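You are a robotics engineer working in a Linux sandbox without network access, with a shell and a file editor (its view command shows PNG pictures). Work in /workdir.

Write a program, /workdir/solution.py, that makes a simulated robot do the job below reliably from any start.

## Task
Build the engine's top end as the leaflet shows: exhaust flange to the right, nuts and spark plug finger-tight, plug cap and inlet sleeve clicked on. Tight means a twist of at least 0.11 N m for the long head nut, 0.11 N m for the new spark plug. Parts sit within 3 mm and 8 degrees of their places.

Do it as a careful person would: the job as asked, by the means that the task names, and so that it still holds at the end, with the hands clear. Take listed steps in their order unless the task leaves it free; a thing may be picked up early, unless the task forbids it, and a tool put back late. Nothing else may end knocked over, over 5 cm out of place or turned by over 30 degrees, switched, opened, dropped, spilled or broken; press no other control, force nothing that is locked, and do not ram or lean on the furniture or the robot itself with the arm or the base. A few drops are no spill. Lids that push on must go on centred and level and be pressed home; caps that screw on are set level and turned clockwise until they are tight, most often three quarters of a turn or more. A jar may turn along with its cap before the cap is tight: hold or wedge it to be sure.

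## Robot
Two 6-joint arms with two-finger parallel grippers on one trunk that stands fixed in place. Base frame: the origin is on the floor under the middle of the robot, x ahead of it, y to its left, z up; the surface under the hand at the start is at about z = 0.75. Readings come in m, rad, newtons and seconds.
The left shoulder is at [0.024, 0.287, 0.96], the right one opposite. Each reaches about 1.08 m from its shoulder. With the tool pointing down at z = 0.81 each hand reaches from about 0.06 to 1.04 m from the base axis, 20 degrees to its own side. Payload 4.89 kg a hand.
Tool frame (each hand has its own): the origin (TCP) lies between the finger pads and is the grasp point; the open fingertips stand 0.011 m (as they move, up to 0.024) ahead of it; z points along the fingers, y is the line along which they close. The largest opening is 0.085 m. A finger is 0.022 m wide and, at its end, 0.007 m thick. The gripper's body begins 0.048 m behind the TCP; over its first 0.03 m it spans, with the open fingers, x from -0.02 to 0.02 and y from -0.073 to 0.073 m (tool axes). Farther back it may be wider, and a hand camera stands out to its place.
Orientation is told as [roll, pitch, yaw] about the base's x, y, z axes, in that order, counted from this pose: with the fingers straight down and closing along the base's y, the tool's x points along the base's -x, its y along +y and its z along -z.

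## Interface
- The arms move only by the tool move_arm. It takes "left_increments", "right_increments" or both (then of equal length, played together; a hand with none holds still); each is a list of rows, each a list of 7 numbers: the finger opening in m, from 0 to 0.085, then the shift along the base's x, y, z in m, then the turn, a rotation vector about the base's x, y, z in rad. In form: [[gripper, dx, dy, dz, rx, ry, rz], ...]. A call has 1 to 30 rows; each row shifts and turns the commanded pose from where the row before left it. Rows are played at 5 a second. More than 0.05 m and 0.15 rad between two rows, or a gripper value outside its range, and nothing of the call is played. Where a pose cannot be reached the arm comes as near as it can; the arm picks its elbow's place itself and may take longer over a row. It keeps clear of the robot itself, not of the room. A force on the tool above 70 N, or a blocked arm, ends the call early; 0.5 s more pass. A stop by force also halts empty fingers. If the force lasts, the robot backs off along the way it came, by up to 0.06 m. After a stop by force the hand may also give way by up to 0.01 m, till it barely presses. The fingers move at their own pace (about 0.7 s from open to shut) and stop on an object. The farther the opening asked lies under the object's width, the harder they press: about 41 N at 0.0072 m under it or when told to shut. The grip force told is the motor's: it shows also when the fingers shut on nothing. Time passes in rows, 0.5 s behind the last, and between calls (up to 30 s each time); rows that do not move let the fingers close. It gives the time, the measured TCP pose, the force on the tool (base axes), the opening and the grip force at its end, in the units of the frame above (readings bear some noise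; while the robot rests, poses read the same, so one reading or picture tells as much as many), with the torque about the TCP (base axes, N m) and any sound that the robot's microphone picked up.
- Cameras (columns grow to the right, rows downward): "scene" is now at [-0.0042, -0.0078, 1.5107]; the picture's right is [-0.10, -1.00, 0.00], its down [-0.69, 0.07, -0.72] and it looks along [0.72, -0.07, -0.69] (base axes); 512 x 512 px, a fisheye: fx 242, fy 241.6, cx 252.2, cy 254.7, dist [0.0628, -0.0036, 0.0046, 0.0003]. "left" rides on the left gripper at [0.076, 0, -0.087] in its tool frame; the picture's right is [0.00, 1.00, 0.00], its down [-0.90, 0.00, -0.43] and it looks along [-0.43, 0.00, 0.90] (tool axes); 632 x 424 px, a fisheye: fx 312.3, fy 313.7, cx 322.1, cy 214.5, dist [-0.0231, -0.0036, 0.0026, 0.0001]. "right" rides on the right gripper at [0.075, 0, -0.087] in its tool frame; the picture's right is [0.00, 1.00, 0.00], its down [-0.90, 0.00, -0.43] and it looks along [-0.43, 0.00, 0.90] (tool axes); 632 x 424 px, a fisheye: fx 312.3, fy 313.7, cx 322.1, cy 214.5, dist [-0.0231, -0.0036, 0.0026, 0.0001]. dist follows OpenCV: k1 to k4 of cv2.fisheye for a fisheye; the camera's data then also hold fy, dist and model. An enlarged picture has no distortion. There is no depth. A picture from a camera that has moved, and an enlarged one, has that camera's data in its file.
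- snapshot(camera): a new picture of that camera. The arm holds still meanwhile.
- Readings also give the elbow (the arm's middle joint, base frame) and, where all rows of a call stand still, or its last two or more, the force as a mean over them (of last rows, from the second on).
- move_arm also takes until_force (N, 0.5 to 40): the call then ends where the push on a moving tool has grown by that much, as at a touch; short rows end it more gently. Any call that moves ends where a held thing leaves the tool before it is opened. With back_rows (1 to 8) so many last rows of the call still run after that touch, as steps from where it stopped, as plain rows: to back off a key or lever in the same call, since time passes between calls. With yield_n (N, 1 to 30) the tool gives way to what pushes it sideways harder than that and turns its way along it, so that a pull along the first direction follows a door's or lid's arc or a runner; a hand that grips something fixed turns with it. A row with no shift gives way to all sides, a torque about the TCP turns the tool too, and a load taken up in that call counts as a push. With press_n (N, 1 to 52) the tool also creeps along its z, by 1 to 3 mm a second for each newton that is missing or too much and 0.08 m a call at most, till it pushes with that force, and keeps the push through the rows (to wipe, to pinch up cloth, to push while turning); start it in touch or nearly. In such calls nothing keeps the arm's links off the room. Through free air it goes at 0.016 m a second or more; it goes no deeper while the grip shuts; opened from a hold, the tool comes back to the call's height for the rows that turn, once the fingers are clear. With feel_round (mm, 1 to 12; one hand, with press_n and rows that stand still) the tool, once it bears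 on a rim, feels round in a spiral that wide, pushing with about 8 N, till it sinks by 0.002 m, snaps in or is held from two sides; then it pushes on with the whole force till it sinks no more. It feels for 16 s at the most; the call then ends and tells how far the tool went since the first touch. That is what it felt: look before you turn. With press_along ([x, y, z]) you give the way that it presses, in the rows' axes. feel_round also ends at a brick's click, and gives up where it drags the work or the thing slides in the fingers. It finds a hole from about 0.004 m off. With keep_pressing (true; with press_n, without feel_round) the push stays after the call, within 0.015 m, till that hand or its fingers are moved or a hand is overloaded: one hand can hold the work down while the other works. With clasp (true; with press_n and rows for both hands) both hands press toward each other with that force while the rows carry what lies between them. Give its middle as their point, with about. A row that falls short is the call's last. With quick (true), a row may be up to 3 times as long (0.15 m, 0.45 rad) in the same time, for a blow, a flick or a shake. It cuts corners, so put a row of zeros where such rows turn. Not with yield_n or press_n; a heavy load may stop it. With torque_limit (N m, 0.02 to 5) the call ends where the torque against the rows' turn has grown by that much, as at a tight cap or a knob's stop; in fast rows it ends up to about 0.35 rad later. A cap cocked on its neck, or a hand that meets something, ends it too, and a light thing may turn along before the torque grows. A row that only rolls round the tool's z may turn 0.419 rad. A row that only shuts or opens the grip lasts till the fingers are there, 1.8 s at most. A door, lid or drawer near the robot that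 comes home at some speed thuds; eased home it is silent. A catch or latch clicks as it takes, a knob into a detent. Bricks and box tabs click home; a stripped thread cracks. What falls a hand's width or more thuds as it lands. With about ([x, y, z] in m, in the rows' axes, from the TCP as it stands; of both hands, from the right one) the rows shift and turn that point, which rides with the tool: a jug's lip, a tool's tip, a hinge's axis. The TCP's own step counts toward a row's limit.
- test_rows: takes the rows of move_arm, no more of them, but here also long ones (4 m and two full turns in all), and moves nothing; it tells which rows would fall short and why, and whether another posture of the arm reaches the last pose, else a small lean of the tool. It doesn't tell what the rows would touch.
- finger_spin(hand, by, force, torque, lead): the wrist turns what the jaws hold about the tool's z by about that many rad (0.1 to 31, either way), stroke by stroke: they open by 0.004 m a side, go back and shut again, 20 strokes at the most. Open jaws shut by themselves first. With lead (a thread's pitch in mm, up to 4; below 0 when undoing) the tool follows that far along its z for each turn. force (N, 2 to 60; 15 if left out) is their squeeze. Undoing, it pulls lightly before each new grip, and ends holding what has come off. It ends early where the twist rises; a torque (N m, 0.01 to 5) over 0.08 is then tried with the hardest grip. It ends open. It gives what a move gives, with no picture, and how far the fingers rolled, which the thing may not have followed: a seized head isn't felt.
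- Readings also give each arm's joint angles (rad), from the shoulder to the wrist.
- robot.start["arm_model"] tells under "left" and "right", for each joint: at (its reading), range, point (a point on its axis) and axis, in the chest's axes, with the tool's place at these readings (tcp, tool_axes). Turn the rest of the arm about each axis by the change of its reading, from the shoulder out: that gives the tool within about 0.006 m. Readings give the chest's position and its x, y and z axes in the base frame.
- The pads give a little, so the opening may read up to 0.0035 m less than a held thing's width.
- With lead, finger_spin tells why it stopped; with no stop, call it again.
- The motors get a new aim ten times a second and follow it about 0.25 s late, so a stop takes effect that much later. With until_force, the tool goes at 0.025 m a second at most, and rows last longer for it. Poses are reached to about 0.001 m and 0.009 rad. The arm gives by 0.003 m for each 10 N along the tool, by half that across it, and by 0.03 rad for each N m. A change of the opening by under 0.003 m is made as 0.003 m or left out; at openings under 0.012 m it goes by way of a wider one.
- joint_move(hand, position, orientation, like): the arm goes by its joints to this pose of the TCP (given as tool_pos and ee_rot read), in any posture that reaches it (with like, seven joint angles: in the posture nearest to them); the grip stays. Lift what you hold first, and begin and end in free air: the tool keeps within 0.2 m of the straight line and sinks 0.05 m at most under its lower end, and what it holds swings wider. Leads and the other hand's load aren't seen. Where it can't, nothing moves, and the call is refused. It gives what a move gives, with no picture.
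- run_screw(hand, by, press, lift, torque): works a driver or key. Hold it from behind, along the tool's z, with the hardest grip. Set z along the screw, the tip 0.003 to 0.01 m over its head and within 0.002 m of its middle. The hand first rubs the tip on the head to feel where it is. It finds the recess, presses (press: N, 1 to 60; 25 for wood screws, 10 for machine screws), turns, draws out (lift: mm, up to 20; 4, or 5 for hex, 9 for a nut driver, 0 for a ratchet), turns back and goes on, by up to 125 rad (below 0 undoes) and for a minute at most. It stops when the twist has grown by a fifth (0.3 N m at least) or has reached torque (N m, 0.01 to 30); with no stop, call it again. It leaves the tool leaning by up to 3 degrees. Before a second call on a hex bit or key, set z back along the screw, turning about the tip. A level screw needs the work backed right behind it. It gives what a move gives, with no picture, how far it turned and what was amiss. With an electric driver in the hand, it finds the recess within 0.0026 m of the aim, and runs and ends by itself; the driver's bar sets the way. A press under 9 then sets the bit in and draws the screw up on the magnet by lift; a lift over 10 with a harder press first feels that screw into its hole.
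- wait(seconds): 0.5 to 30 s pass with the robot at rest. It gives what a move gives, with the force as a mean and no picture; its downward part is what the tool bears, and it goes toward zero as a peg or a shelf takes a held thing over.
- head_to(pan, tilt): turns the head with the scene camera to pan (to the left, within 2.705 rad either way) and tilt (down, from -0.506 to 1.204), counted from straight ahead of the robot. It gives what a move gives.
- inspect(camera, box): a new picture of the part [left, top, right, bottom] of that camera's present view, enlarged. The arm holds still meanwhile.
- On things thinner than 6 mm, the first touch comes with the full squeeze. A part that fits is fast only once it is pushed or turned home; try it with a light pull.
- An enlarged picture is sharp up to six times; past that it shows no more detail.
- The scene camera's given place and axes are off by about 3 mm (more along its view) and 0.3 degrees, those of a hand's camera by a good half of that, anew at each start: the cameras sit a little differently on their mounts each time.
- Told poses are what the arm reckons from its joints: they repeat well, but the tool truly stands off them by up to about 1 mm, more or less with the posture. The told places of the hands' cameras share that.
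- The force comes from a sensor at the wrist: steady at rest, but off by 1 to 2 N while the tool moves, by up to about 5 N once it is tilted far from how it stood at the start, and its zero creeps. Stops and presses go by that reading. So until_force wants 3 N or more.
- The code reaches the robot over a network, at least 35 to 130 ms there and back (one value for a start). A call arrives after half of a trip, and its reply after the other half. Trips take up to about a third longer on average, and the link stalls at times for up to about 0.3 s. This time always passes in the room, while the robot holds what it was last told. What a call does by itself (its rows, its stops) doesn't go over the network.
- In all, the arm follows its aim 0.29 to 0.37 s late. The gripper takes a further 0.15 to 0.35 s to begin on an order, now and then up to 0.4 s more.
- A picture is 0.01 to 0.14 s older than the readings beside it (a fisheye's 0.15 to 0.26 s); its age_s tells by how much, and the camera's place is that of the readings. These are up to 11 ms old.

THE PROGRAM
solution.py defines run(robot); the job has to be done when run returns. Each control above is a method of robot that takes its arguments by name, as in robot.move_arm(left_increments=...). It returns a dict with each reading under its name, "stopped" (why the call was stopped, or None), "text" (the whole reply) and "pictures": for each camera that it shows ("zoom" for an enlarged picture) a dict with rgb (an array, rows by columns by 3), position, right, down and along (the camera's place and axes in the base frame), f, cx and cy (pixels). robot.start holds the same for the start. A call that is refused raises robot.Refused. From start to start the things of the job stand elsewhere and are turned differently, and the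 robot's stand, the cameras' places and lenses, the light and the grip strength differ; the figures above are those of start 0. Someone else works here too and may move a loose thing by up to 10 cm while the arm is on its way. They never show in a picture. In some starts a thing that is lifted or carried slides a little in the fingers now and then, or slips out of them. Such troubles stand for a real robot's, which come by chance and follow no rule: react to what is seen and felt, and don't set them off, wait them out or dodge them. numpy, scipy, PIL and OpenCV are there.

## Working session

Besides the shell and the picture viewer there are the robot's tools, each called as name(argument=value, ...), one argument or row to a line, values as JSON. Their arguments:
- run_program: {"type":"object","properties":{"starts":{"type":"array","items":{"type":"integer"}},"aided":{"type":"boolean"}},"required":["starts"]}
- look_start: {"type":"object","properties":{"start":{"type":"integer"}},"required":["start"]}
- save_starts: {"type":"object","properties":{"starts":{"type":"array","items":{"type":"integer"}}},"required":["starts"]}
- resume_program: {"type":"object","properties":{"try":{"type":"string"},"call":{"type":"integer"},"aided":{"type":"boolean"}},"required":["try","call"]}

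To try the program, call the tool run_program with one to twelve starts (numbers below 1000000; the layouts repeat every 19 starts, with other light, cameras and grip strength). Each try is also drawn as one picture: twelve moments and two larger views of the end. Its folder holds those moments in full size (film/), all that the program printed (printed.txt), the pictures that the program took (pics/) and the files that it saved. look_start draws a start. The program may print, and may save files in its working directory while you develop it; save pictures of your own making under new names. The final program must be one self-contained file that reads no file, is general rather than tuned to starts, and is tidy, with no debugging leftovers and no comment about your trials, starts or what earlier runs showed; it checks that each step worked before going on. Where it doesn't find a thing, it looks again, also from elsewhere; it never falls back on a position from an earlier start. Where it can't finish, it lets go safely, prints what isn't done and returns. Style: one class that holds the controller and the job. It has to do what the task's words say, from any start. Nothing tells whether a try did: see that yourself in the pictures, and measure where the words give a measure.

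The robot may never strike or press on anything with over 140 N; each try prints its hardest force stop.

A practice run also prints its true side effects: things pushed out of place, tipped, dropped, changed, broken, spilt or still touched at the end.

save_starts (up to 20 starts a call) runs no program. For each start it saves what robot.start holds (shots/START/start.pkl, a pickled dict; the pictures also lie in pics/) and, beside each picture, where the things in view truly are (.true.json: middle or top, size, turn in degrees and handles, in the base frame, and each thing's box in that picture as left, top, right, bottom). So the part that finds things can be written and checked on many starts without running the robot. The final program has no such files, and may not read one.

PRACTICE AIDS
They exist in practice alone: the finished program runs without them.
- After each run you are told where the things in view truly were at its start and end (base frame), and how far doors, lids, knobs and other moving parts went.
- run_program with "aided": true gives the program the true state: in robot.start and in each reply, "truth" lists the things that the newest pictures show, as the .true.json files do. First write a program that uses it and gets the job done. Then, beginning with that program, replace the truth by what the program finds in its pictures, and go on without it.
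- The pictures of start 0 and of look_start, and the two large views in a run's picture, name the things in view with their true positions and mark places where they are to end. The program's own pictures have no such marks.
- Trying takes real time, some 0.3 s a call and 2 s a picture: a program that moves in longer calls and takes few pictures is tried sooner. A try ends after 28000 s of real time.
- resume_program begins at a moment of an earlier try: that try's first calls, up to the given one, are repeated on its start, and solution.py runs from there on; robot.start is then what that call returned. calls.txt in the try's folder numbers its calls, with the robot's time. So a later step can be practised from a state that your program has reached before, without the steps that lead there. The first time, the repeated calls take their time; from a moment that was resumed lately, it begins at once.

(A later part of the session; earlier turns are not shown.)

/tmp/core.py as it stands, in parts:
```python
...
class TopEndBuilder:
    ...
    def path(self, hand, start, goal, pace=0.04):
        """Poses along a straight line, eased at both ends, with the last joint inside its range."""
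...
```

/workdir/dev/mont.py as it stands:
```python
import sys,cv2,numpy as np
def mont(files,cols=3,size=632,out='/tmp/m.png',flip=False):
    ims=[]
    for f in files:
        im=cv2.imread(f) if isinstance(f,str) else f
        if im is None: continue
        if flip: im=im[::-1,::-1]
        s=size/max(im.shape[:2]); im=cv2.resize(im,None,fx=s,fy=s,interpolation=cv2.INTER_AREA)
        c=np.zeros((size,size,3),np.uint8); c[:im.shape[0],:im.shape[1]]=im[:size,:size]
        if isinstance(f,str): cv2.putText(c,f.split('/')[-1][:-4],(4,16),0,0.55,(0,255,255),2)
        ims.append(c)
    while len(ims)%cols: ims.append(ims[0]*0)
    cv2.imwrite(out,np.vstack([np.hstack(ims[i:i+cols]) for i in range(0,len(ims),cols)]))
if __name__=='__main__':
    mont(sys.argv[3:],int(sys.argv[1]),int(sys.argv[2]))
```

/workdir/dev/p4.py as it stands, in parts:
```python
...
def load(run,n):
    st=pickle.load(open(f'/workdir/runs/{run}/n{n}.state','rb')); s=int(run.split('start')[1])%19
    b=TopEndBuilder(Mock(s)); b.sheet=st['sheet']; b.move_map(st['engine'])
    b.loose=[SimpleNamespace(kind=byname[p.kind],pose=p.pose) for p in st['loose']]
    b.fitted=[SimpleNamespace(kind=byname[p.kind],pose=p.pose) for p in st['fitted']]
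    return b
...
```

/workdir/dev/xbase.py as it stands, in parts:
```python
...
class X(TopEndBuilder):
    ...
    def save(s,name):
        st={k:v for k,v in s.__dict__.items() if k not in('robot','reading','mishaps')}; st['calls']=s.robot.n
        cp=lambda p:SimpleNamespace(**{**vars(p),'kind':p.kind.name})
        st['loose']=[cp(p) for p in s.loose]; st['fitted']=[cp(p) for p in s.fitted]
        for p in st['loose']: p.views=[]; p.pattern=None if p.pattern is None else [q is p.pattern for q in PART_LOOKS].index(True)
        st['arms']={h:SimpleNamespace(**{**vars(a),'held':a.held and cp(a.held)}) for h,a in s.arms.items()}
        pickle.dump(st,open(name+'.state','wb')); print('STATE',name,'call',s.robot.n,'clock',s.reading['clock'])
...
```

run_program(
  starts=[96,97,98,99,100,101,102,103,104,105,106,107],
)

```text
start 96: the program ran to its end; ended at 2009 s after 643 calls; force stops 0; side effects: none; picture: runs/052_start96/film.png
truly, at the start (base frame, m): green foot gasket middle [0.801, 0.264, 0.763], turned -90.0 degrees; cylinder barrel middle [0.673, 0.119, 0.785], turned -89.0 degrees; copper head gasket middle [0.682, 0.265, 0.763], turned -90.0 degrees; cylinder head middle [0.828, 0.123, 0.765], turned 75.0 degrees; hollow dowel middle [0.73, -0.28, 0.758], turned -70.0 degrees; hollow dowel middle [0.634, 0.019, 0.758], turned -2.0 degrees; head washer middle [0.743, -0.218, 0.763], turned -90.0 degrees; head washer middle [0.651, -0.218, 0.763], turned -90.0 degrees; head washer middle [0.697, -0.218, 0.763], turned -90.0 degrees; head washer middle [0.789, -0.218, 0.763], turned -90.0 degrees; long head nut middle [0.659, -0.317, 0.756], turned -148.0 degrees; long head nut middle [0.627, -0.143, 0.756], turned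 -45.0 degrees; long head nut middle [0.875, -0.275, 0.756], turned 49.0 degrees; long head nut middle [0.615, -0.264, 0.756], turned 47.0 degrees; new spark plug middle [0.628, -0.433, 0.76], turned 174.0 degrees; red plug cap middle [0.785, -0.304, 0.76], turned -82.0 degrees
truly, at the end (base frame, m): green foot gasket middle [0.776, -0.07, 0.799], turned -90.0 degrees; cylinder barrel middle [0.775, -0.077, 0.834], turned -91.0 degrees; copper head gasket middle [0.775, -0.069, 0.87], turned 0.0 degrees; cylinder head middle [0.775, -0.069, 0.886], turned 90.0 degrees; hollow dowel middle [0.743, -0.037, 0.806], turned 33.0 degrees; hollow dowel middle [0.807, -0.103, 0.806], turned -31.0 degrees; head washer middle [0.742, -0.037, 0.888], turned -135.0 degrees; head washer middle [0.807, -0.102, 0.888], turned -131.0 degrees; head washer middle [0.743, -0.102, 0.888], turned -45.0 degrees; head washer middle [0.807, -0.037, 0.888], turned -44.0 degrees; long head nut middle [0.742, -0.037, 0.901], turned 129.0 degrees; long head nut middle [0.742, -0.103, 0.901], turned -41.0 degrees; long head nut middle [0.808, -0.037, 0.901], turned 76.0 degrees; long head nut middle [0.808, -0.103, 0.901], turned -33.0 degrees; new spark plug middle [0.775, -0.069, 0.912], turned -137.0 degrees; red plug cap middle [0.775, -0.069, 0.942], turned -83.0 degrees
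The top end is built.

start 97: the program ran to its end; ended at 1947 s after 631 calls; force stops 0; side effects: none; picture: runs/052_start97/film.png
truly, at the start (base frame, m): green foot gasket middle [0.805, 0.265, 0.763], turned -90.0 degrees; cylinder barrel middle [0.685, 0.1, 0.785], turned -50.0 degrees; copper head gasket middle [0.682, 0.265, 0.763], turned -90.0 degrees; cylinder head middle [0.859, 0.143, 0.765], turned 7.0 degrees; hollow dowel middle [0.643, -0.516, 0.758], turned 116.0 degrees; hollow dowel middle [0.721, -0.321, 0.758], turned 1.0 degrees; head washer middle [0.743, -0.218, 0.763], turned -90.0 degrees; head washer middle [0.651, -0.218, 0.763], turned -90.0 degrees; head washer middle [0.697, -0.218, 0.763], turned -90.0 degrees; head washer middle [0.789, -0.218, 0.763], turned -90.0 degrees; long head nut middle [0.677, -0.313, 0.756], turned -111.0 degrees; long head nut middle [0.652, -0.267, 0.756], turned -167.0 degrees; long head nut middle [0.873, -0.177, 0.756], turned -39.0 degrees; long head nut middle [0.751, -0.257, 0.756], turned 58.0 degrees; new spark plug middle [0.717, -0.387, 0.76], turned -171.0 degrees; red plug cap middle [0.831, -0.3, 0.76], turned -60.0 degrees
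truly, at the end (base frame, m): green foot gasket middle [0.775, -0.071, 0.799], turned -90.0 degrees; cylinder barrel middle [0.775, -0.077, 0.834], turned -90.0 degrees; copper head gasket middle [0.775, -0.07, 0.87], turned 0.0 degrees; cylinder head middle [0.775, -0.069, 0.886], turned -90.0 degrees; hollow dowel middle [0.743, -0.038, 0.806], turned -123.0 degrees; hollow dowel middle [0.808, -0.103, 0.806], turned -74.0 degrees; head washer middle [0.807, -0.102, 0.888], turned -133.0 degrees; head washer middle [0.807, -0.037, 0.888], turned -45.0 degrees; head washer middle [0.743, -0.037, 0.888], turned -120.0 degrees; head washer middle [0.743, -0.102, 0.888], turned -45.0 degrees; long head nut middle [0.808, -0.037, 0.901], turned -108.0 degrees; long head nut middle [0.742, -0.103, 0.901], turned 76.0 degrees; long head nut middle [0.808, -0.103, 0.901], turned 70.0 degrees; new spark plug middle [0.775, -0.069, 0.912], turned -149.0 degrees; red plug cap middle [0.775, -0.069, 0.942], turned 76.0 degrees; inlet sleeve middle [0.693, -0.07, 0.81], turned 18.0 degrees
Trying again: the right arm stopped in row 15 (right hand): the held thing left the tool; the commanded pose is now the measured one.
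The top end is built.

start 98: the program ran to its end; ended at 1832 s after 581 calls; force stops 0; side effects: none; picture: runs/052_start98/film.png
truly, at the start (base frame, m): green foot gasket middle [0.805, 0.265, 0.763], turned -90.0 degrees; cylinder barrel middle [0.686, 0.088, 0.785], turned -126.0 degrees; copper head gasket middle [0.682, 0.265, 0.763], turned -90.0 degrees; cylinder head middle [0.853, 0.102, 0.765], turned 85.0 degrees; hollow dowel middle [0.857, -0.552, 0.758], turned 167.0 degrees; hollow dowel middle [0.867, -0.169, 0.758], turned 137.0 degrees; head washer middle [0.743, -0.218, 0.763], turned -90.0 degrees; head washer middle [0.651, -0.218, 0.763], turned -90.0 degrees; head washer middle [0.697, -0.218, 0.763], turned -90.0 degrees; head washer middle [0.789, -0.218, 0.763], turned -90.0 degrees; long head nut middle [0.657, -0.17, 0.756], turned 69.0 degrees; long head nut middle [0.694, -0.26, 0.762], turned -86.0 degrees; long head nut middle [0.887, -0.272, 0.756], turned -53.0 degrees; long head nut middle [0.825, -0.266, 0.756], turned 132.0 degrees; new spark plug middle [0.66, -0.41, 0.789], turned -90.0 degrees; red plug cap middle [0.898, -0.329, 0.76], turned 120.0 degrees
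truly, at the end (base frame, m): green foot gasket middle [0.776, -0.07, 0.799], turned 180.0 degrees; cylinder barrel middle [0.775, -0.077, 0.834], turned -90.0 degrees; copper head gasket middle [0.775, -0.069, 0.87], turned 0.0 degrees; cylinder head middle [0.775, -0.07, 0.886], turned 90.0 degrees; hollow dowel middle [0.743, -0.037, 0.806], turned -146.0 degrees; head washer middle [0.808, -0.103, 0.888], turned -136.0 degrees; head washer middle [0.742, -0.037, 0.888], turned -134.0 degrees; head washer middle [0.743, -0.103, 0.888], turned -46.0 degrees; head washer middle [0.807, -0.037, 0.888], turned -45.0 degrees; long head nut middle [0.742, -0.037, 0.901], turned -112.0 degrees; long head nut middle [0.808, -0.037, 0.901], turned 14.0 degrees; long head nut middle [0.808, -0.103, 0.901], turned -110.0 degrees; long head nut middle [0.742, -0.103, 0.901], turned 79.0 degrees; new spark plug middle [0.775, -0.07, 0.912], turned -21.0 degrees; red plug cap middle [0.775, -0.07, 0.942], turned -65.0 degrees; inlet sleeve middle [0.693, -0.07, 0.81], turned -129.0 degrees
The top end is built.

start 99: the program ran to its end; ended at 2001 s after 633 calls; force stops 0; side effects: none; picture: runs/052_start99/film.png
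truly, at the start (base frame, m): green foot gasket middle [0.805, 0.215, 0.763], turned -90.0 degrees; cylinder barrel middle [0.697, 0.062, 0.785], turned -75.0 degrees; copper head gasket middle [0.683, 0.214, 0.763], turned -89.0 degrees; cylinder head middle [0.84, 0.075, 0.765], turned 1.0 degrees; hollow dowel middle [0.772, -0.449, 0.758], turned -127.0 degrees; hollow dowel middle [0.841, -0.271, 0.758], turned 63.0 degrees; head washer middle [0.743, -0.268, 0.763], turned -90.0 degrees; head washer middle [0.651, -0.268, 0.763], turned -90.0 degrees; head washer middle [0.693, -0.268, 0.763], turned -92.0 degrees; head washer middle [0.789, -0.268, 0.763], turned -90.0 degrees; long head nut middle [0.659, -0.374, 0.756], turned -165.0 degrees; long head nut middle [0.722, -0.333, 0.762], turned -82.0 degrees; long head nut middle [0.842, -0.316, 0.756], turned -44.0 degrees; long head nut middle [0.79, -0.363, 0.756], turned -98.0 degrees; new spark plug middle [0.711, -0.437, 0.76], turned -88.0 degrees; red plug cap middle [0.885, -0.395, 0.76], turned -5.0 degrees
truly, at the end (base frame, m): green foot gasket middle [0.774, -0.12, 0.799], turned -90.0 degrees; cylinder barrel middle [0.775, -0.128, 0.834], turned -90.0 degrees; copper head gasket middle [0.775, -0.121, 0.87], turned -90.0 degrees; cylinder head middle [0.775, -0.12, 0.886], turned -91.0 degrees; hollow dowel middle [0.742, -0.088, 0.806], turned 8.0 degrees; hollow dowel middle [0.807, -0.153, 0.806], turned 77.0 degrees; head washer middle [0.742, -0.152, 0.888], turned -45.0 degrees; head washer middle [0.808, -0.088, 0.888], turned -46.0 degrees; head washer middle [0.742, -0.087, 0.888], turned -136.0 degrees; head washer middle [0.807, -0.152, 0.888], turned -129.0 degrees;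 long head nut middle [0.807, -0.153, 0.901], turned 128.0 degrees; long head nut middle [0.807, -0.088, 0.901], turned 144.0 degrees; long head nut middle [0.742, -0.088, 0.901], turned -113.0 degrees; long head nut middle [0.742, -0.153, 0.901], turned -104.0 degrees; new spark plug middle [0.775, -0.12, 0.912], turned 35.0 degrees; red plug cap middle [0.775, -0.12, 0.942], turned -99.0 degrees
Trying again: the hollow dowel is not as it was seen.
Trying again: the right arm stopped in row 21 (right hand): the held thing left the tool; the commanded pose is now the measured one.
Trying again: the right arm stopped in row 5 (right hand): the held thing left the tool; the commanded pose is now the measured one.
The top end is built.

start 100: the program ran to its end; ended at 1970 s after 644 calls; force stops 0; side effects: none; picture: runs/052_start100/film.png
truly, at the start (base frame, m): green foot gasket middle [0.805, 0.215, 0.763], turned -90.0 degrees; cylinder barrel middle [0.69, 0.047, 0.785], turned -94.0 degrees; copper head gasket middle [0.682, 0.215, 0.763], turned -90.0 degrees; cylinder head middle [0.839, 0.05, 0.765], turned -19.0 degrees; hollow dowel middle [0.857, -0.312, 0.758], turned -47.0 degrees; hollow dowel middle [0.655, -0.514, 0.758], turned 158.0 degrees; head washer middle [0.743, -0.268, 0.763], turned -90.0 degrees; head washer middle [0.651, -0.268, 0.763], turned -90.0 degrees; head washer middle [0.697, -0.268, 0.763], turned -90.0 degrees; head washer middle [0.789, -0.268, 0.763], turned -90.0 degrees; long head nut middle [0.635, -0.188, 0.756], turned -81.0 degrees; long head nut middle [0.838, -0.402, 0.756], turned 163.0 degrees; long head nut middle [0.888, -0.209, 0.756], turned -26.0 degrees; long head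 nut middle [0.753, -0.362, 0.756], turned -139.0 degrees; new spark plug middle [0.629, -0.438, 0.76], turned 136.0 degrees; red plug cap middle [0.693, -0.332, 0.76], turned -167.0 degrees
truly, at the end (base frame, m): green foot gasket middle [0.776, -0.121, 0.799], turned -90.0 degrees; cylinder barrel middle [0.775, -0.127, 0.834], turned -90.0 degrees; copper head gasket middle [0.775, -0.12, 0.87], turned -90.0 degrees; cylinder head middle [0.775, -0.12, 0.886], turned -90.0 degrees; hollow dowel middle [0.743, -0.088, 0.806], turned 138.0 degrees; hollow dowel middle [0.808, -0.153, 0.806], turned 173.0 degrees; head washer middle [0.743, -0.087, 0.888], turned -138.0 degrees; head washer middle [0.743, -0.152, 0.888], turned -51.0 degrees; head washer middle [0.808, -0.152, 0.888], turned -134.0 degrees; head washer middle [0.807, -0.088, 0.888], turned -63.0 degrees; long head nut middle [0.807, -0.088, 0.901], turned 74.0 degrees; long head nut middle [0.807, -0.153, 0.901], turned -92.0 degrees; long head nut middle [0.742, -0.153, 0.901], turned -103.0 degrees; new spark plug middle [0.775, -0.12, 0.912], turned -147.0 degrees; red plug cap middle [0.775, -0.12, 0.942], turned -116.0 degrees; inlet sleeve middle [0.693, -0.12, 0.81], turned 109.0 degrees
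Trying again: the long head nut is not as it was seen.
Trying again: the red plug cap has left the fingers.
The top end is built.

start 101: the program ran to its end; ended at 2192 s after 743 calls; force stops 0; side effects: none; picture: runs/052_start101/film.png
truly, at the start (base frame, m): green foot gasket middle [0.805, 0.265, 0.763], turned -90.0 degrees; cylinder barrel middle [0.677, 0.128, 0.785], turned -111.0 degrees; copper head gasket middle [0.685, 0.265, 0.763], turned -92.0 degrees; cylinder head middle [0.855, 0.087, 0.765], turned -27.0 degrees; hollow dowel middle [0.809, -0.435, 0.758], turned 126.0 degrees; head washer middle [0.743, -0.218, 0.763], turned -90.0 degrees; head washer middle [0.651, -0.218, 0.763], turned -90.0 degrees; head washer middle [0.697, -0.218, 0.763], turned -90.0 degrees; head washer middle [0.789, -0.218, 0.763], turned -90.0 degrees; long head nut middle [0.631, -0.338, 0.756], turned -24.0 degrees; long head nut middle [0.787, -0.385, 0.756], turned -91.0 degrees; long head nut middle [0.91, -0.182, 0.756], turned -122.0 degrees; long head nut middle [0.706, -0.288, 0.756], turned -100.0 degrees; new spark plug middle [0.709, -0.447, 0.76], turned -80.0 degrees; red plug cap middle [0.864, -0.287, 0.76], turned 104.0 degrees; inlet sleeve middle [0.923, -0.4, 0.766], turned 138.0 degrees
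truly, at the end (base frame, m): green foot gasket middle [0.776, -0.07, 0.799], turned 180.0 degrees; cylinder barrel middle [0.775, -0.077, 0.834], turned -90.0 degrees; copper head gasket middle [0.776, -0.07, 0.87], turned 180.0 degrees; cylinder head middle [0.775, -0.069, 0.886], turned 90.0 degrees; hollow dowel middle [0.743, -0.038, 0.806], turned -78.0 degrees; head washer middle [0.808, -0.102, 0.888], turned -136.0 degrees; head washer middle [0.742, -0.037, 0.888], turned -116.0 degrees; head washer middle [0.808, -0.037, 0.888], turned -45.0 degrees; head washer middle [0.743, -0.102, 0.888], turned -45.0 degrees; long head nut middle [0.742, -0.103, 0.901], turned -42.0 degrees; long head nut middle [0.808, -0.103, 0.901], turned 11.0 degrees; long head nut middle [0.808, -0.037, 0.901], turned -108.0 degrees; new spark plug middle [0.775, -0.069, 0.912], turned -142.0 degrees; red plug cap middle [0.775, -0.069, 0.942], turned -75.0 degrees; inlet sleeve middle [0.693, -0.07, 0.81], turned 153.0 degrees
Trying again: the hollow dowel is not as it was seen.
Trying again: the right arm stopped in row 10 (right hand): the held thing left the tool; the commanded pose is now the measured one.
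Trying again: the right arm stopped in row 25 (right hand): the held thing left the tool; the commanded pose is now the measured one.
The top end is built.

start 102: the program ran to its end; ended at 1975 s after 635 calls; force stops 0; side effects: none; picture: runs/052_start102/film.png
truly, at the start (base frame, m): green foot gasket middle [0.855, 0.215, 0.763], turned -90.0 degrees; cylinder barrel middle [0.739, 0.031, 0.785], turned -81.0 degrees; copper head gasket middle [0.732, 0.215, 0.763], turned -90.0 degrees; cylinder head middle [0.89, 0.056, 0.765], turned 27.0 degrees; hollow dowel middle [0.956, -0.238, 0.758], turned 120.0 degrees; hollow dowel middle [0.668, -0.318, 0.758], turned -25.0 degrees; head washer middle [0.793, -0.268, 0.763], turned -90.0 degrees; head washer middle [0.701, -0.268, 0.763], turned -90.0 degrees; head washer middle [0.747, -0.268, 0.763], turned -90.0 degrees; head washer middle [0.839, -0.268, 0.763], turned -90.0 degrees; long head nut middle [0.726, -0.359, 0.756], turned 1.0 degrees; long head nut middle [0.773, -0.315, 0.756], turned -67.0 degrees; long head nut middle [0.923, -0.327, 0.756], turned 163.0 degrees; long head nut middle [0.881, -0.363, 0.756], turned -130.0 degrees; new spark plug middle [0.741, -0.451, 0.759], turned -169.0 degrees; red plug cap middle [0.939, -0.382, 0.76], turned -57.0 degrees
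truly, at the end (base frame, m): green foot gasket middle [0.826, -0.12, 0.799], turned -90.0 degrees; cylinder barrel middle [0.825, -0.127, 0.834], turned -90.0 degrees; copper head gasket middle [0.825, -0.12, 0.87], turned 0.0 degrees; cylinder head middle [0.825, -0.12, 0.886], turned -90.0 degrees; hollow dowel middle [0.793, -0.088, 0.806], turned 105.0 degrees; head washer middle [0.792, -0.087, 0.888], turned -134.0 degrees; head washer middle [0.858, -0.152, 0.888], turned -135.0 degrees; head washer middle [0.792, -0.152, 0.888], turned -45.0 degrees; long head nut middle [0.792, -0.087, 0.901], turned 41.0 degrees; long head nut middle [0.792, -0.153, 0.901], turned 67.0 degrees; long head nut middle [0.858, -0.153, 0.901], turned 44.0 degrees; long head nut middle [0.858, -0.087, 0.901], turned -129.0 degrees; new spark plug middle [0.825, -0.12, 0.912], turned -145.0 degrees; red plug cap middle [0.825, -0.12, 0.942], turned -75.0 degrees; inlet sleeve middle [0.743, -0.12, 0.81], turned -161.0 degrees
The top end is built.

start 103: the program ran to its end; ended at 1907 s after 639 calls; force stops 0; side effects: none; picture: runs/052_start103/film.png
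truly, at the start (base frame, m): green foot gasket middle [0.805, 0.265, 0.763], turned -90.0 degrees; cylinder barrel middle [0.688, 0.128, 0.785], turned -94.0 degrees; copper head gasket middle [0.682, 0.265, 0.763], turned -90.0 degrees; cylinder head middle [0.835, 0.134, 0.765], turned -18.0 degrees; hollow dowel middle [0.856, -0.213, 0.758], turned 58.0 degrees; hollow dowel middle [0.734, -0.427, 0.758], turned 68.0 degrees; head washer middle [0.743, -0.218, 0.763], turned -90.0 degrees; head washer middle [0.651, -0.218, 0.763], turned -90.0 degrees; head washer middle [0.697, -0.218, 0.763], turned -90.0 degrees; head washer middle [0.789, -0.218, 0.763], turned -90.0 degrees; long head nut middle [0.656, -0.309, 0.756], turned 41.0 degrees; long head nut middle [0.736, -0.282, 0.756], turned 39.0 degrees; long head nut middle [0.895, -0.291, 0.756], turned -82.0 degrees; long head nut middle [0.828, -0.333, 0.756], turned 43.0 degrees; new spark plug middle [0.81, -0.476, 0.76], turned 151.0 degrees; red plug cap middle [0.881, -0.392, 0.76], turned -14.0 degrees
truly, at the end (base frame, m): green foot gasket middle [0.774, -0.071, 0.799], turned 180.0 degrees; cylinder barrel middle [0.775, -0.077, 0.834], turned -90.0 degrees; copper head gasket middle [0.775, -0.07, 0.87], turned 0.0 degrees; cylinder head middle [0.775, -0.07, 0.886], turned -90.0 degrees; hollow dowel middle [0.807, -0.103, 0.806], turned 53.0 degrees; hollow dowel middle [0.743, -0.038, 0.806], turned -151.0 degrees; head washer middle [0.743, -0.037, 0.888], turned -137.0 degrees; head washer middle [0.743, -0.103, 0.888], turned -45.0 degrees; head washer middle [0.808, -0.037, 0.888], turned -45.0 degrees; head washer middle [0.808, -0.102, 0.888], turned -133.0 degrees; long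 head nut middle [0.742, -0.103, 0.901], turned -41.0 degrees; long head nut middle [0.742, -0.037, 0.901], turned -110.0 degrees; long head nut middle [0.808, -0.037, 0.901], turned -67.0 degrees; long head nut middle [0.808, -0.103, 0.901], turned 70.0 degrees; new spark plug middle [0.775, -0.07, 0.912], turned -145.0 degrees; red plug cap middle [0.775, -0.07, 0.942], turned -61.0 degrees
Trying again: the right arm stopped in row 28 (right hand): the held thing left the tool; the commanded pose is now the measured one.
The top end is built.

start 104: the program ran to its end; ended at 1972 s after 619 calls; force stops 0; side effects: none; picture: runs/052_start104/film.png
truly, at the start (base frame, m): green foot gasket middle [0.805, 0.365, 0.763], turned -90.0 degrees; cylinder barrel middle [0.666, 0.239, 0.785], turned -88.0 degrees; copper head gasket middle [0.682, 0.365, 0.763], turned -90.0 degrees; cylinder head middle [0.85, 0.226, 0.765], turned 93.0 degrees; hollow dowel middle [0.638, -0.396, 0.758], turned -70.0 degrees; head washer middle [0.743, -0.118, 0.763], turned -90.0 degrees; head washer middle [0.651, -0.118, 0.763], turned -90.0 degrees; head washer middle [0.697, -0.118, 0.763], turned -90.0 degrees; head washer middle [0.789, -0.118, 0.763], turned -90.0 degrees; long head nut middle [0.754, -0.215, 0.756], turned -175.0 degrees; long head nut middle [0.816, -0.164, 0.756], turned -70.0 degrees; long head nut middle [0.885, -0.09, 0.756], turned -14.0 degrees; long head nut middle [0.718, -0.198, 0.756], turned 7.0 degrees; new spark plug middle [0.625, -0.283, 0.76], turned 108.0 degrees; red plug cap middle [0.821, -0.294, 0.76], turned 55.0 degrees; inlet sleeve middle [0.739, -0.348, 0.766], turned -134.0 degrees
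truly, at the end (base frame, m): green foot gasket middle [0.775, 0.03, 0.799], turned 180.0 degrees; cylinder barrel middle [0.775, 0.023, 0.834], turned -90.0 degrees; copper head gasket middle [0.775, 0.03, 0.87], turned 180.0 degrees; cylinder head middle [0.775, 0.03, 0.886], turned 89.0 degrees; hollow dowel middle [0.743, 0.062, 0.806], turned 80.0 degrees; head washer middle [0.742, -0.002, 0.888], turned -46.0 degrees; head washer middle [0.743, 0.063, 0.888], turned -130.0 degrees; head washer middle [0.808, 0.062, 0.888], turned -46.0 degrees; head washer middle [0.807, -0.003, 0.888], turned -136.0 degrees; long head nut middle [0.742, 0.062, 0.901], turned 66.0 degrees; long head nut middle [0.742, -0.003, 0.901], turned -105.0 degrees; long head nut middle [0.808, -0.003, 0.901], turned 66.0 degrees; new spark plug middle [0.775, 0.03, 0.912], turned 47.0 degrees; red plug cap middle [0.775, 0.03, 0.942], turned -29.0 degrees; inlet sleeve middle [0.693, 0.03, 0.81], turned -119.0 degrees
The top end is built.

start 105: the program ran to its end; ended at 2101 s after 689 calls; force stops 0; side effects: none; picture: runs/052_start105/film.png
truly, at the start (base frame, m): green foot gasket middle [0.855, 0.215, 0.763], turned -90.0 degrees; cylinder barrel middle [0.706, 0.081, 0.785], turned 167.0 degrees; copper head gasket middle [0.732, 0.215, 0.763], turned -90.0 degrees; cylinder head middle [0.898, 0.039, 0.765], turned -95.0 degrees; hollow dowel middle [0.779, -0.549, 0.758], turned -97.0 degrees; head washer middle [0.793, -0.268, 0.763], turned -90.0 degrees; head washer middle [0.701, -0.268, 0.763], turned -90.0 degrees; head washer middle [0.747, -0.268, 0.763], turned -90.0 degrees; head washer middle [0.839, -0.268, 0.763],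 turned -90.0 degrees; long head nut middle [0.66, -0.193, 0.756], turned -112.0 degrees; long head nut middle [0.727, -0.227, 0.756], turned 76.0 degrees; long head nut middle [0.905, -0.261, 0.756], turned -4.0 degrees; long head nut middle [0.778, -0.329, 0.756], turned 49.0 degrees; new spark plug middle [0.682, -0.35, 0.76], turned 87.0 degrees; red plug cap middle [0.847, -0.352, 0.76], turned -24.0 degrees; inlet sleeve middle [0.71, -0.412, 0.766], turned -161.0 degrees
truly, at the end (base frame, m): green foot gasket middle [0.825, -0.121, 0.799], turned -90.0 degrees; cylinder barrel middle [0.825, -0.128, 0.834], turned -90.0 degrees; copper head gasket middle [0.824, -0.12, 0.87], turned -90.0 degrees; cylinder head middle [0.825, -0.12, 0.886], turned -90.0 degrees; hollow dowel middle [0.793, -0.088, 0.806], turned 36.0 degrees; head washer middle [0.793, -0.087, 0.888], turned -134.0 degrees; head washer middle [0.858, -0.152, 0.888], turned -132.0 degrees; head washer middle [0.792, -0.153, 0.888], turned -53.0 degrees; head washer middle [0.858, -0.087, 0.888], turned -45.0 degrees; long head nut middle [0.857, -0.088, 0.901], turned 62.0 degrees; long head nut middle [0.857, -0.153, 0.901], turned 10.0 degrees; long head nut middle [0.792, -0.088, 0.901], turned -111.0 degrees; long head nut middle [0.792, -0.153, 0.901], turned 78.0 degrees; new spark plug middle [0.825, -0.12, 0.912], turned -150.0 degrees; red plug cap middle [0.825, -0.12, 0.942], turned -75.0 degrees; inlet sleeve middle [0.743, -0.12, 0.81], turned -55.0 degrees
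Trying again: the fingers did not close squarely on the long head nut.
The top end is built.

start 106: the program ran to its end; ended at 2046 s after 698 calls; force stops 0; side effects: none; picture: runs/052_start106/film.png
truly, at the start (base frame, m): green foot gasket middle [0.805, 0.215, 0.763], turned -90.0 degrees; cylinder barrel middle [0.722, 0.078, 0.785], turned 94.0 degrees; copper head gasket middle [0.681, 0.215, 0.763], turned -92.0 degrees; cylinder head middle [0.855, 0.08, 0.765], turned 81.0 degrees; hollow dowel middle [0.635, -0.223, 0.758], turned 158.0 degrees; hollow dowel middle [0.847, -0.391, 0.758], turned -66.0 degrees; head washer middle [0.743, -0.268, 0.763], turned -90.0 degrees; head washer middle [0.651, -0.268, 0.763], turned -90.0 degrees; head washer middle [0.697, -0.268, 0.763], turned -90.0 degrees; head washer middle [0.789, -0.268, 0.763], turned -90.0 degrees; long head nut middle [0.659, -0.344, 0.756], turned 158.0 degrees; long head nut middle [0.801, -0.412, 0.756], turned -156.0 degrees; long head nut middle [0.884, -0.256, 0.756], turned -1.0 degrees; long head nut middle [0.739, -0.377, 0.756], turned -38.0 degrees; new spark plug middle [0.695, -0.568, 0.76], turned 146.0 degrees; red plug cap middle [0.885, -0.306, 0.76], turned 176.0 degrees
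truly, at the end (base frame, m): green foot gasket middle [0.776, -0.12, 0.799], turned -90.0 degrees; cylinder barrel middle [0.775, -0.127, 0.834], turned -90.0 degrees; copper head gasket middle [0.775, -0.12, 0.87], turned -90.0 degrees; cylinder head middle [0.775, -0.12, 0.886], turned 90.0 degrees; hollow dowel middle [0.808, -0.152, 0.806], turned 80.0 degrees; hollow dowel middle [0.743, -0.087, 0.806], turned -11.0 degrees; head washer middle [0.742, -0.087, 0.888], turned -134.0 degrees; head washer middle [0.743, -0.152, 0.888], turned -44.0 degrees; head washer middle [0.807, -0.087, 0.888], turned -45.0 degrees; head washer middle [0.808, -0.153, 0.888], turned -136.0 degrees; long head nut middle [0.742, -0.153, 0.901], turned -42.0 degrees; long head nut middle [0.808, -0.153, 0.901], turned -110.0 degrees; long head nut middle [0.742, -0.087, 0.901], turned -110.0 degrees; long head nut middle [0.808, -0.087, 0.901], turned -106.0 degrees; new spark plug middle [0.775, -0.12, 0.912], turned 49.0 degrees; red plug cap middle [0.775, -0.12, 0.942], turned -88.0 degrees
Trying again: the right arm stopped in row 7 (right hand): the held thing left the tool; the commanded pose is now the measured one.
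Trying again: the long head nut is not as it was seen.
Trying again: the right arm stopped in row 8 (right hand): the held thing left the tool; the commanded pose is now the measured one.
The top end is built.

start 107: the program ran to its end; ended at 759 s after 296 calls; force stops 0; side effects: none; picture: runs/052_start107/film.png
truly, at the start (base frame, m): green foot gasket middle [0.805, 0.315, 0.763], turned -90.0 degrees; cylinder barrel middle [0.645, 0.179, 0.785], turned 81.0 degrees; copper head gasket middle [0.682, 0.315, 0.763], turned -90.0 degrees; cylinder head middle [0.791, 0.14, 0.765], turned -19.0 degrees; hollow dowel middle [0.625, -0.115, 0.758], turned 159.0 degrees; hollow dowel middle [0.77, -0.37, 0.758], turned -30.0 degrees; head washer middle [0.743, -0.168, 0.763], turned -90.0 degrees; head washer middle [0.651, -0.168, 0.763], turned -90.0 degrees; head washer middle [0.697, -0.168, 0.763], turned -90.0 degrees; head washer middle [0.789, -0.168, 0.763], turned -90.0 degrees; long head nut middle [0.717, -0.289, 0.756], turned -99.0 degrees; long head nut middle [0.632, -0.251, 0.756], turned 115.0 degrees; long head nut middle [0.843, -0.157, 0.756], turned -116.0 degrees; long head nut middle [0.794, -0.13, 0.756], turned -19.0 degrees; new spark plug middle [0.823, -0.308, 0.76], turned -21.0 degrees; red plug cap middle [0.828, -0.236, 0.773], turned -105.0 degrees
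truly, at the end (base frame, m): green foot gasket middle [0.775, -0.02, 0.799], turned -179.0 degrees; cylinder barrel middle [0.679, 0.364, 0.795], turned -101.0 degrees; copper head gasket middle [0.676, 0.329, 0.765], turned -81.0 degrees; cylinder head middle [0.791, 0.14, 0.765], turned -19.0 degrees; hollow dowel middle [0.808, -0.053, 0.806], turned 167.0 degrees; hollow dowel middle [0.742, 0.012, 0.806], turned 77.0 degrees; head washer middle [0.743, -0.168, 0.763], turned -90.0 degrees; head washer middle [0.648, -0.172, 0.763], turned -83.0 degrees; head washer middle [0.697, -0.168, 0.763], turned -90.0 degrees; head washer middle [0.789, -0.168, 0.763], turned -90.0 degrees; long head nut middle [0.717, -0.289, 0.756], turned -99.0 degrees; long head nut middle [0.632, -0.251, 0.756], turned 115.0 degrees; long head nut middle [0.843, -0.157, 0.756], turned -116.0 degrees; long head nut middle [0.794, -0.13, 0.756], turned -19.0 degrees; new spark plug middle [0.823, -0.308, 0.76], turned -21.0 degrees; red plug cap middle [0.828, -0.236, 0.773], turned -105.0 degrees
Trying again: the right arm stopped in row 17 (right hand): the held thing left the tool; the commanded pose is now the measured one.
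Trying again: the left arm stopped in row 9 (left hand): the held thing left the tool; the commanded pose is now the measured one.
Stopped: no cylinder barrel can be found.
Not done: cylinder barrel, copper head gasket, cylinder head, head washer, head washer, head washer, head washer, long head nut, long head nut, long head nut, long head nut, new spark plug, red plug cap, inlet sleeve.
```

```bash
cd /workdir; cmp solution.py backup/solution_052.py && echo same; ls runs/052_start107 runs/052_start107/film; ls runs/052_start107/pics | tail -60 | tr '\n' ' '
```

```text
same
runs/052_start107:
calls.txt
film
film.png
pics
printed.txt
solution.py

runs/052_start107/film:
00_0s.png
01_33s.png
02_58s.png
03_98s.png
04_124s.png
05_184s.png
06_228s.png
07_326s.png
08_412s.png
09_578s.png
10_682s.png
11_759s.png
273_zoom.json 273_zoom.png 276_zoom.json 276_zoom.png 278_zoom.json 278_zoom.png 280_zoom.json 280_zoom.png 283_zoom.json 283_zoom.png 286_zoom.json 286_zoom.png 288_zoom.json 288_zoom.png 290_zoom.json 290_zoom.png 292_zoom.json 292_zoom.png 294_zoom.json 294_zoom.png 298_zoom.json 298_zoom.png 300_zoom.json 300_zoom.png 302_zoom.json 302_zoom.png 304_zoom.json 304_zoom.png 306_zoom.json 306_zoom.png 310_zoom.json 310_zoom.png 312_zoom.json 312_zoom.png 314_zoom.json 314_zoom.png 316_zoom.json 316_zoom.png 318_zoom.json 318_zoom.png 321_zoom.json 321_zoom.png 324_zoom.json 324_zoom.png 326_zoom.json 326_zoom.png 328_zoom.json 328_zoom.png 331_zoom.json 331_zoom.png 336_zoom.json 336_zoom.png 338_zoom.json 338_zoom.png 340_zoom.json 340_zoom.png 342_zoom.json 342_zoom.png 344_zoom.json 344_zoom.png 
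```

View /workdir/runs/052_start107/film.png

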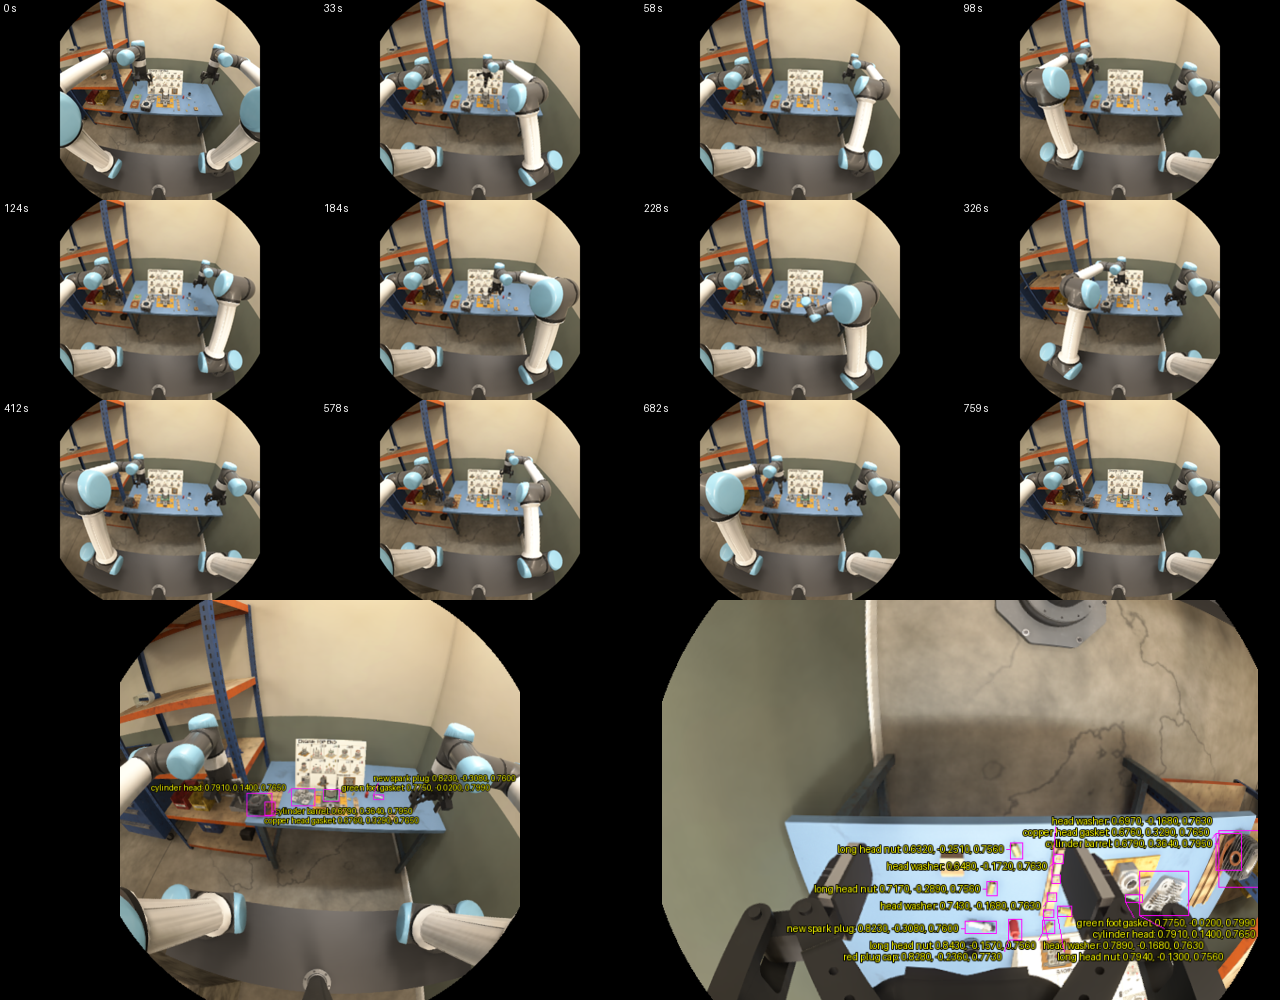

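```bash
cd /workdir; python3 - <<'E'
import glob,json,os
fs=sorted(glob.glob('runs/052_start107/pics/*_zoom.json'))
print(len(fs))
for f in fs[40:]:
    j=json.load(open(f)); print(os.path.basename(f)[:3],[round(x,2) for x in j['position']],end='; ')
E
echo; sed -n 125,160p runs/052_start107/calls.txt | tr '\n' ';'
```

```text
111
146 [0.74, -0.24, 0.92]; 149 [0.81, -0.05, 1.07]; 150 [0.81, -0.05, 1.07]; 157 [0.81, -0.05, 0.94]; 163 [0.87, -0.12, 1.0]; 168 [0.84, 0.34, 1.03]; 169 [0.84, 0.34, 1.03]; 173 [0.7, 0.02, 1.04]; 175 [0.77, 0.24, 0.89]; 181 [0.77, 0.24, 0.89]; 185 [0.7, 0.02, 1.03]; 191 [0.7, 0.02, 0.97]; 195 [0.68, -0.02, 0.99]; 198 [0.64, 0.13, 1.09]; 199 [0.64, 0.13, 1.09]; 202 [0.74, 0.05, 1.11]; 206 [0.67, 0.09, 0.94]; 212 [0.67, 0.09, 0.95]; 218 [0.63, 0.17, 1.09]; 221 [0.6, 0.2, 1.09]; 223 [0.6, 0.36, 1.09]; 225 [0.63, 0.36, 1.12]; 227 [0.82, 0.2, 1.09]; 231 [0.75, -0.03, 1.07]; 233 [0.82, -0.23, 1.09]; 235 [0.82, -0.43, 1.09]; 237 [0.6, -0.43, 1.09]; 239 [0.6, -0.23, 1.09]; 242 [0.6, -0.03, 1.09]; 245 [0.63, 0.16, 1.09]; 247 [0.62, 0.15, 1.09]; 249 [0.62, 0.31, 1.09]; 251 [0.69, 0.31, 1.17]; 254 [0.8, 0.15, 1.09]; 257 [0.73, -0.08, 1.07]; 259 [0.62, -0.08, 1.09]; 261 [0.62, -0.28, 1.09]; 264 [0.8, -0.28, 1.09]; 266 [0.8, -0.48, 1.09]; 268 [0.62, -0.48, 1.09]; 271 [0.63, 0.16, 1.09]; 273 [0.6, 0.2, 1.09]; 276 [0.6, 0.36, 1.09]; 278 [0.63, 0.36, 1.12]; 280 [0.82, 0.2, 1.09]; 283 [0.75, -0.03, 1.07]; 286 [0.82, -0.23, 1.09]; 288 [0.82, -0.43, 1.09]; 290 [0.6, -0.43, 1.09]; 292 [0.6, -0.23, 1.09]; 294 [0.6, -0.03, 1.09]; 298 [0.68, 0.09, 1.09]; 300 [0.64, 0.08, 1.09]; 302 [0.64, 0.24, 1.09]; 304 [0.86, 0.11, 1.04]; 306 [0.94, 0.08, 1.09]; 310 [0.89, -0.35, 1.09]; 312 [0.89, -0.55, 1.09]; 314 [0.63, -0.55, 1.09]; 316 [0.64, -0.35, 1.09]; 318 [0.64, -0.15, 1.09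]; 321 [0.68, 0.24, 1.09]; 324 [0.61, 0.27, 1.09]; 326 [0.61, 0.43, 1.09]; 328 [0.74, 0.31, 1.04]; 331 [1.01, 0.22, 1.09]; 336 [0.87, -0.35, 1.07]; 338 [0.9, -0.29, 1.07]; 340 [0.61, -0.36, 1.09]; 342 [0.62, -0.16, 1.09]; 344 [0.62, 0.04, 1.09]; 
125 285.4 s inspect;126 287.2 s move_arm;127 290.3 s move_arm;128 297.2 s move_arm;129 300.8 s move_arm;130 300.9 s inspect;131 307.7 s move_arm;132 314.4 s move_arm;133 315.3 s move_arm;134 315.3 s inspect;135 317.8 s inspect;136 325.6 s move_arm;137 327.4 s move_arm;138 327.5 s inspect;139 333.6 s move_arm;140 333.6 s inspect;141 335.0 s move_arm;142 336.2 s move_arm;143 337.3 s move_arm;144 339.0 s move_arm;145 340.7 s move_arm;146 340.7 s inspect;147 348.8 s move_arm;148 350.4 s move_arm;149 350.5 s inspect;150 351.8 s move_arm;151 353.0 s move_arm;152 354.3 s move_arm;153 355.5 s move_arm;154 358.8 s move_arm;155 358.9 s inspect;156 360.6 s move_arm;157 361.9 s move_arm;158 364.0 s move_arm;159 364.1 s inspect;160 368.5 s move_arm;
```

```bash
cd /workdir; python3 - <<'E'
from PIL import Image
fs=['198','206','212','218','223','249']
ims=[Image.open(f'/workdir/runs/052_start107/pics/{f}_zoom.png').convert('RGB').resize((560,560)) for f in fs]
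M=Image.new('RGB',(1680,1120))
for i,im in enumerate(ims): M.paste(im,((i%3)*560,(i//3)*560))
M.save('/tmp/m.png')
E
```

```text
(no output)
```

View /tmp/m.png

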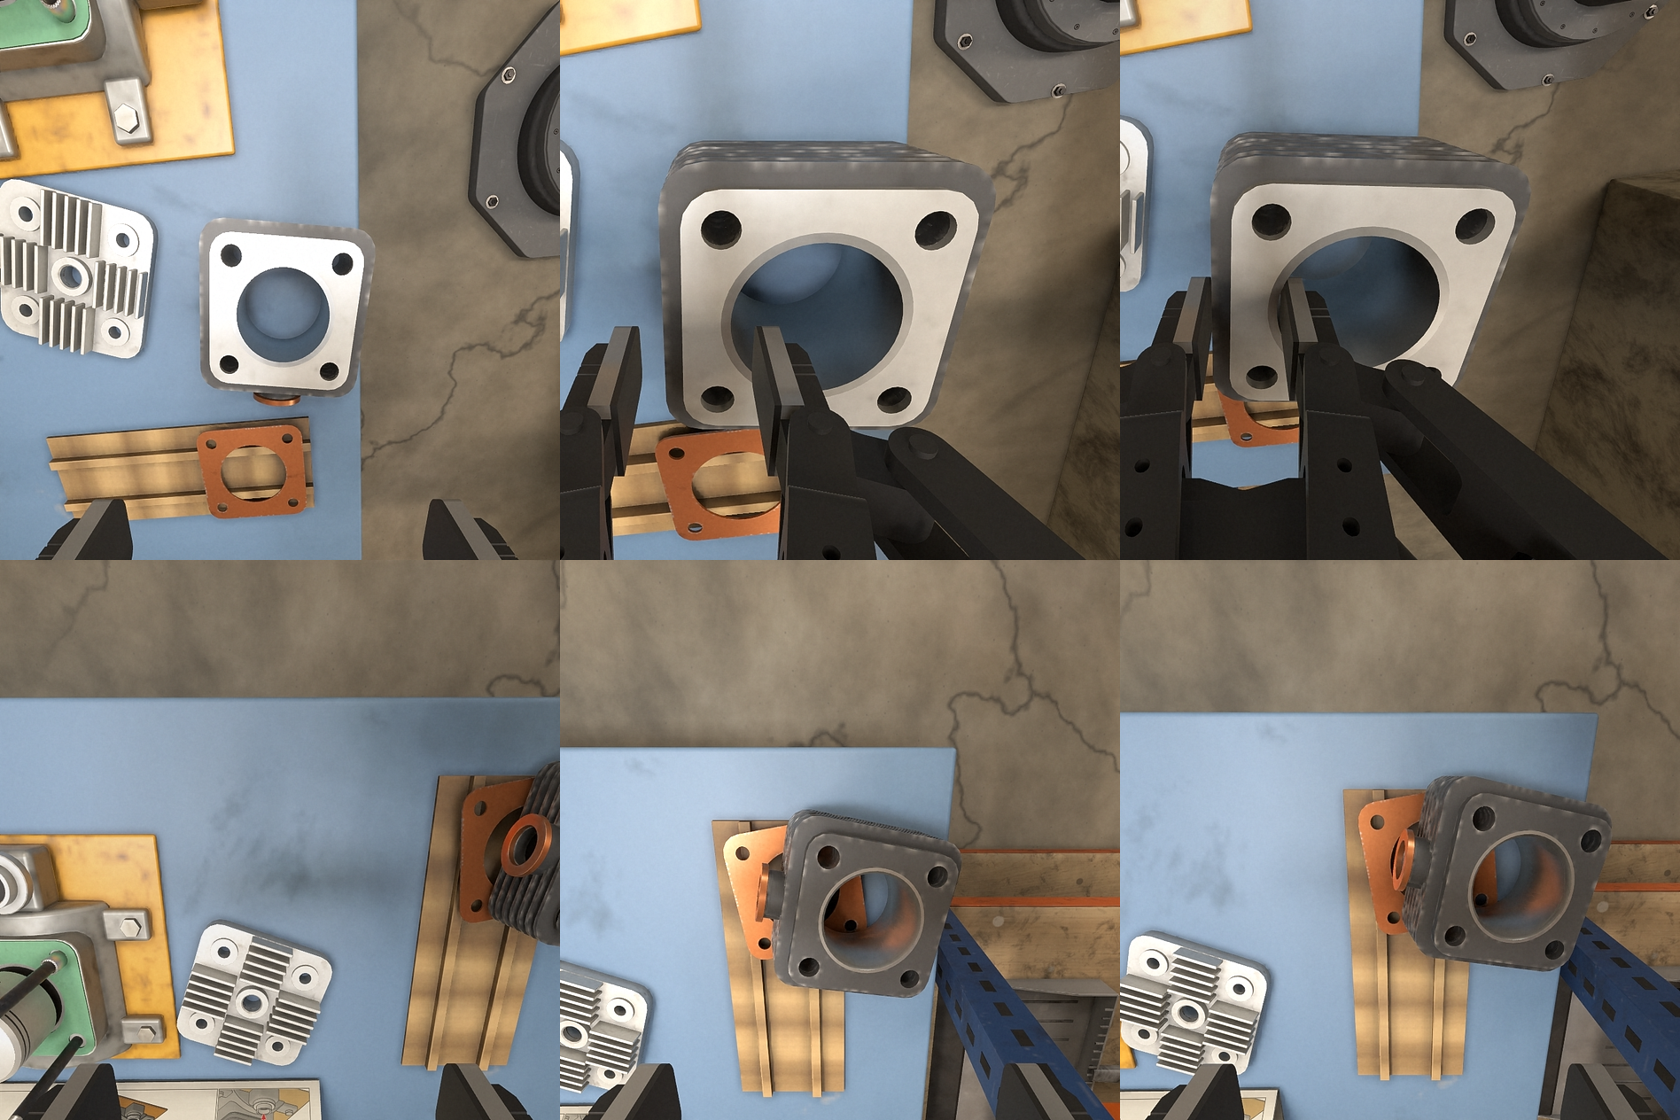

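```bash
cd /workdir; python3 - <<'E'
from PIL import Image, ImageDraw
import glob
M=Image.new('RGB',(1800,1350))
for i,s in enumerate(range(96,107)):
    f=sorted(glob.glob(f'runs/052_start{s}/pics/*_zoom.png'),key=lambda f:int(f.split('/')[-1].split('_')[0]))[-1]
    im=Image.open(f).convert('RGB').resize((450,450)); ImageDraw.Draw(im).text((5,5),f'{s} {f.split("/")[-1]}',fill=(255,255,0))
    M.paste(im,((i%4)*450,(i//4)*450))
M.save('/tmp/m.png')
M=Image.new('RGB',(1800,1350))
for i,s in enumerate(range(96,107)):
    fs=sorted(glob.glob(f'runs/052_start{s}/pics/*_zoom.png'),key=lambda f:int(f.split('/')[-1].split('_')[0]))
    print(s,len(fs))
E
cat dev/t.py | head -40
```

```text
96 206
97 201
98 187
99 204
100 209
101 235
102 207
103 207
104 197
105 223
106 221
import sys,pickle,glob,json,os,time
sys.path.insert(0,'/workdir/dev'); sys.path.insert(0,'/workdir')
from mont import mont
exec(compile(''.join(open(f).read() for f in sorted(glob.glob('/workdir/src/*.py'))),'/tmp/core_t.py','exec'))
open('/tmp/core_t.py','w').write(''.join(open(f).read() for f in sorted(glob.glob('/workdir/src/*.py'))))
np.set_printoptions(precision=4,suppress=True,linewidth=170)
exec(open('/workdir/dev/show.py').read())
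```

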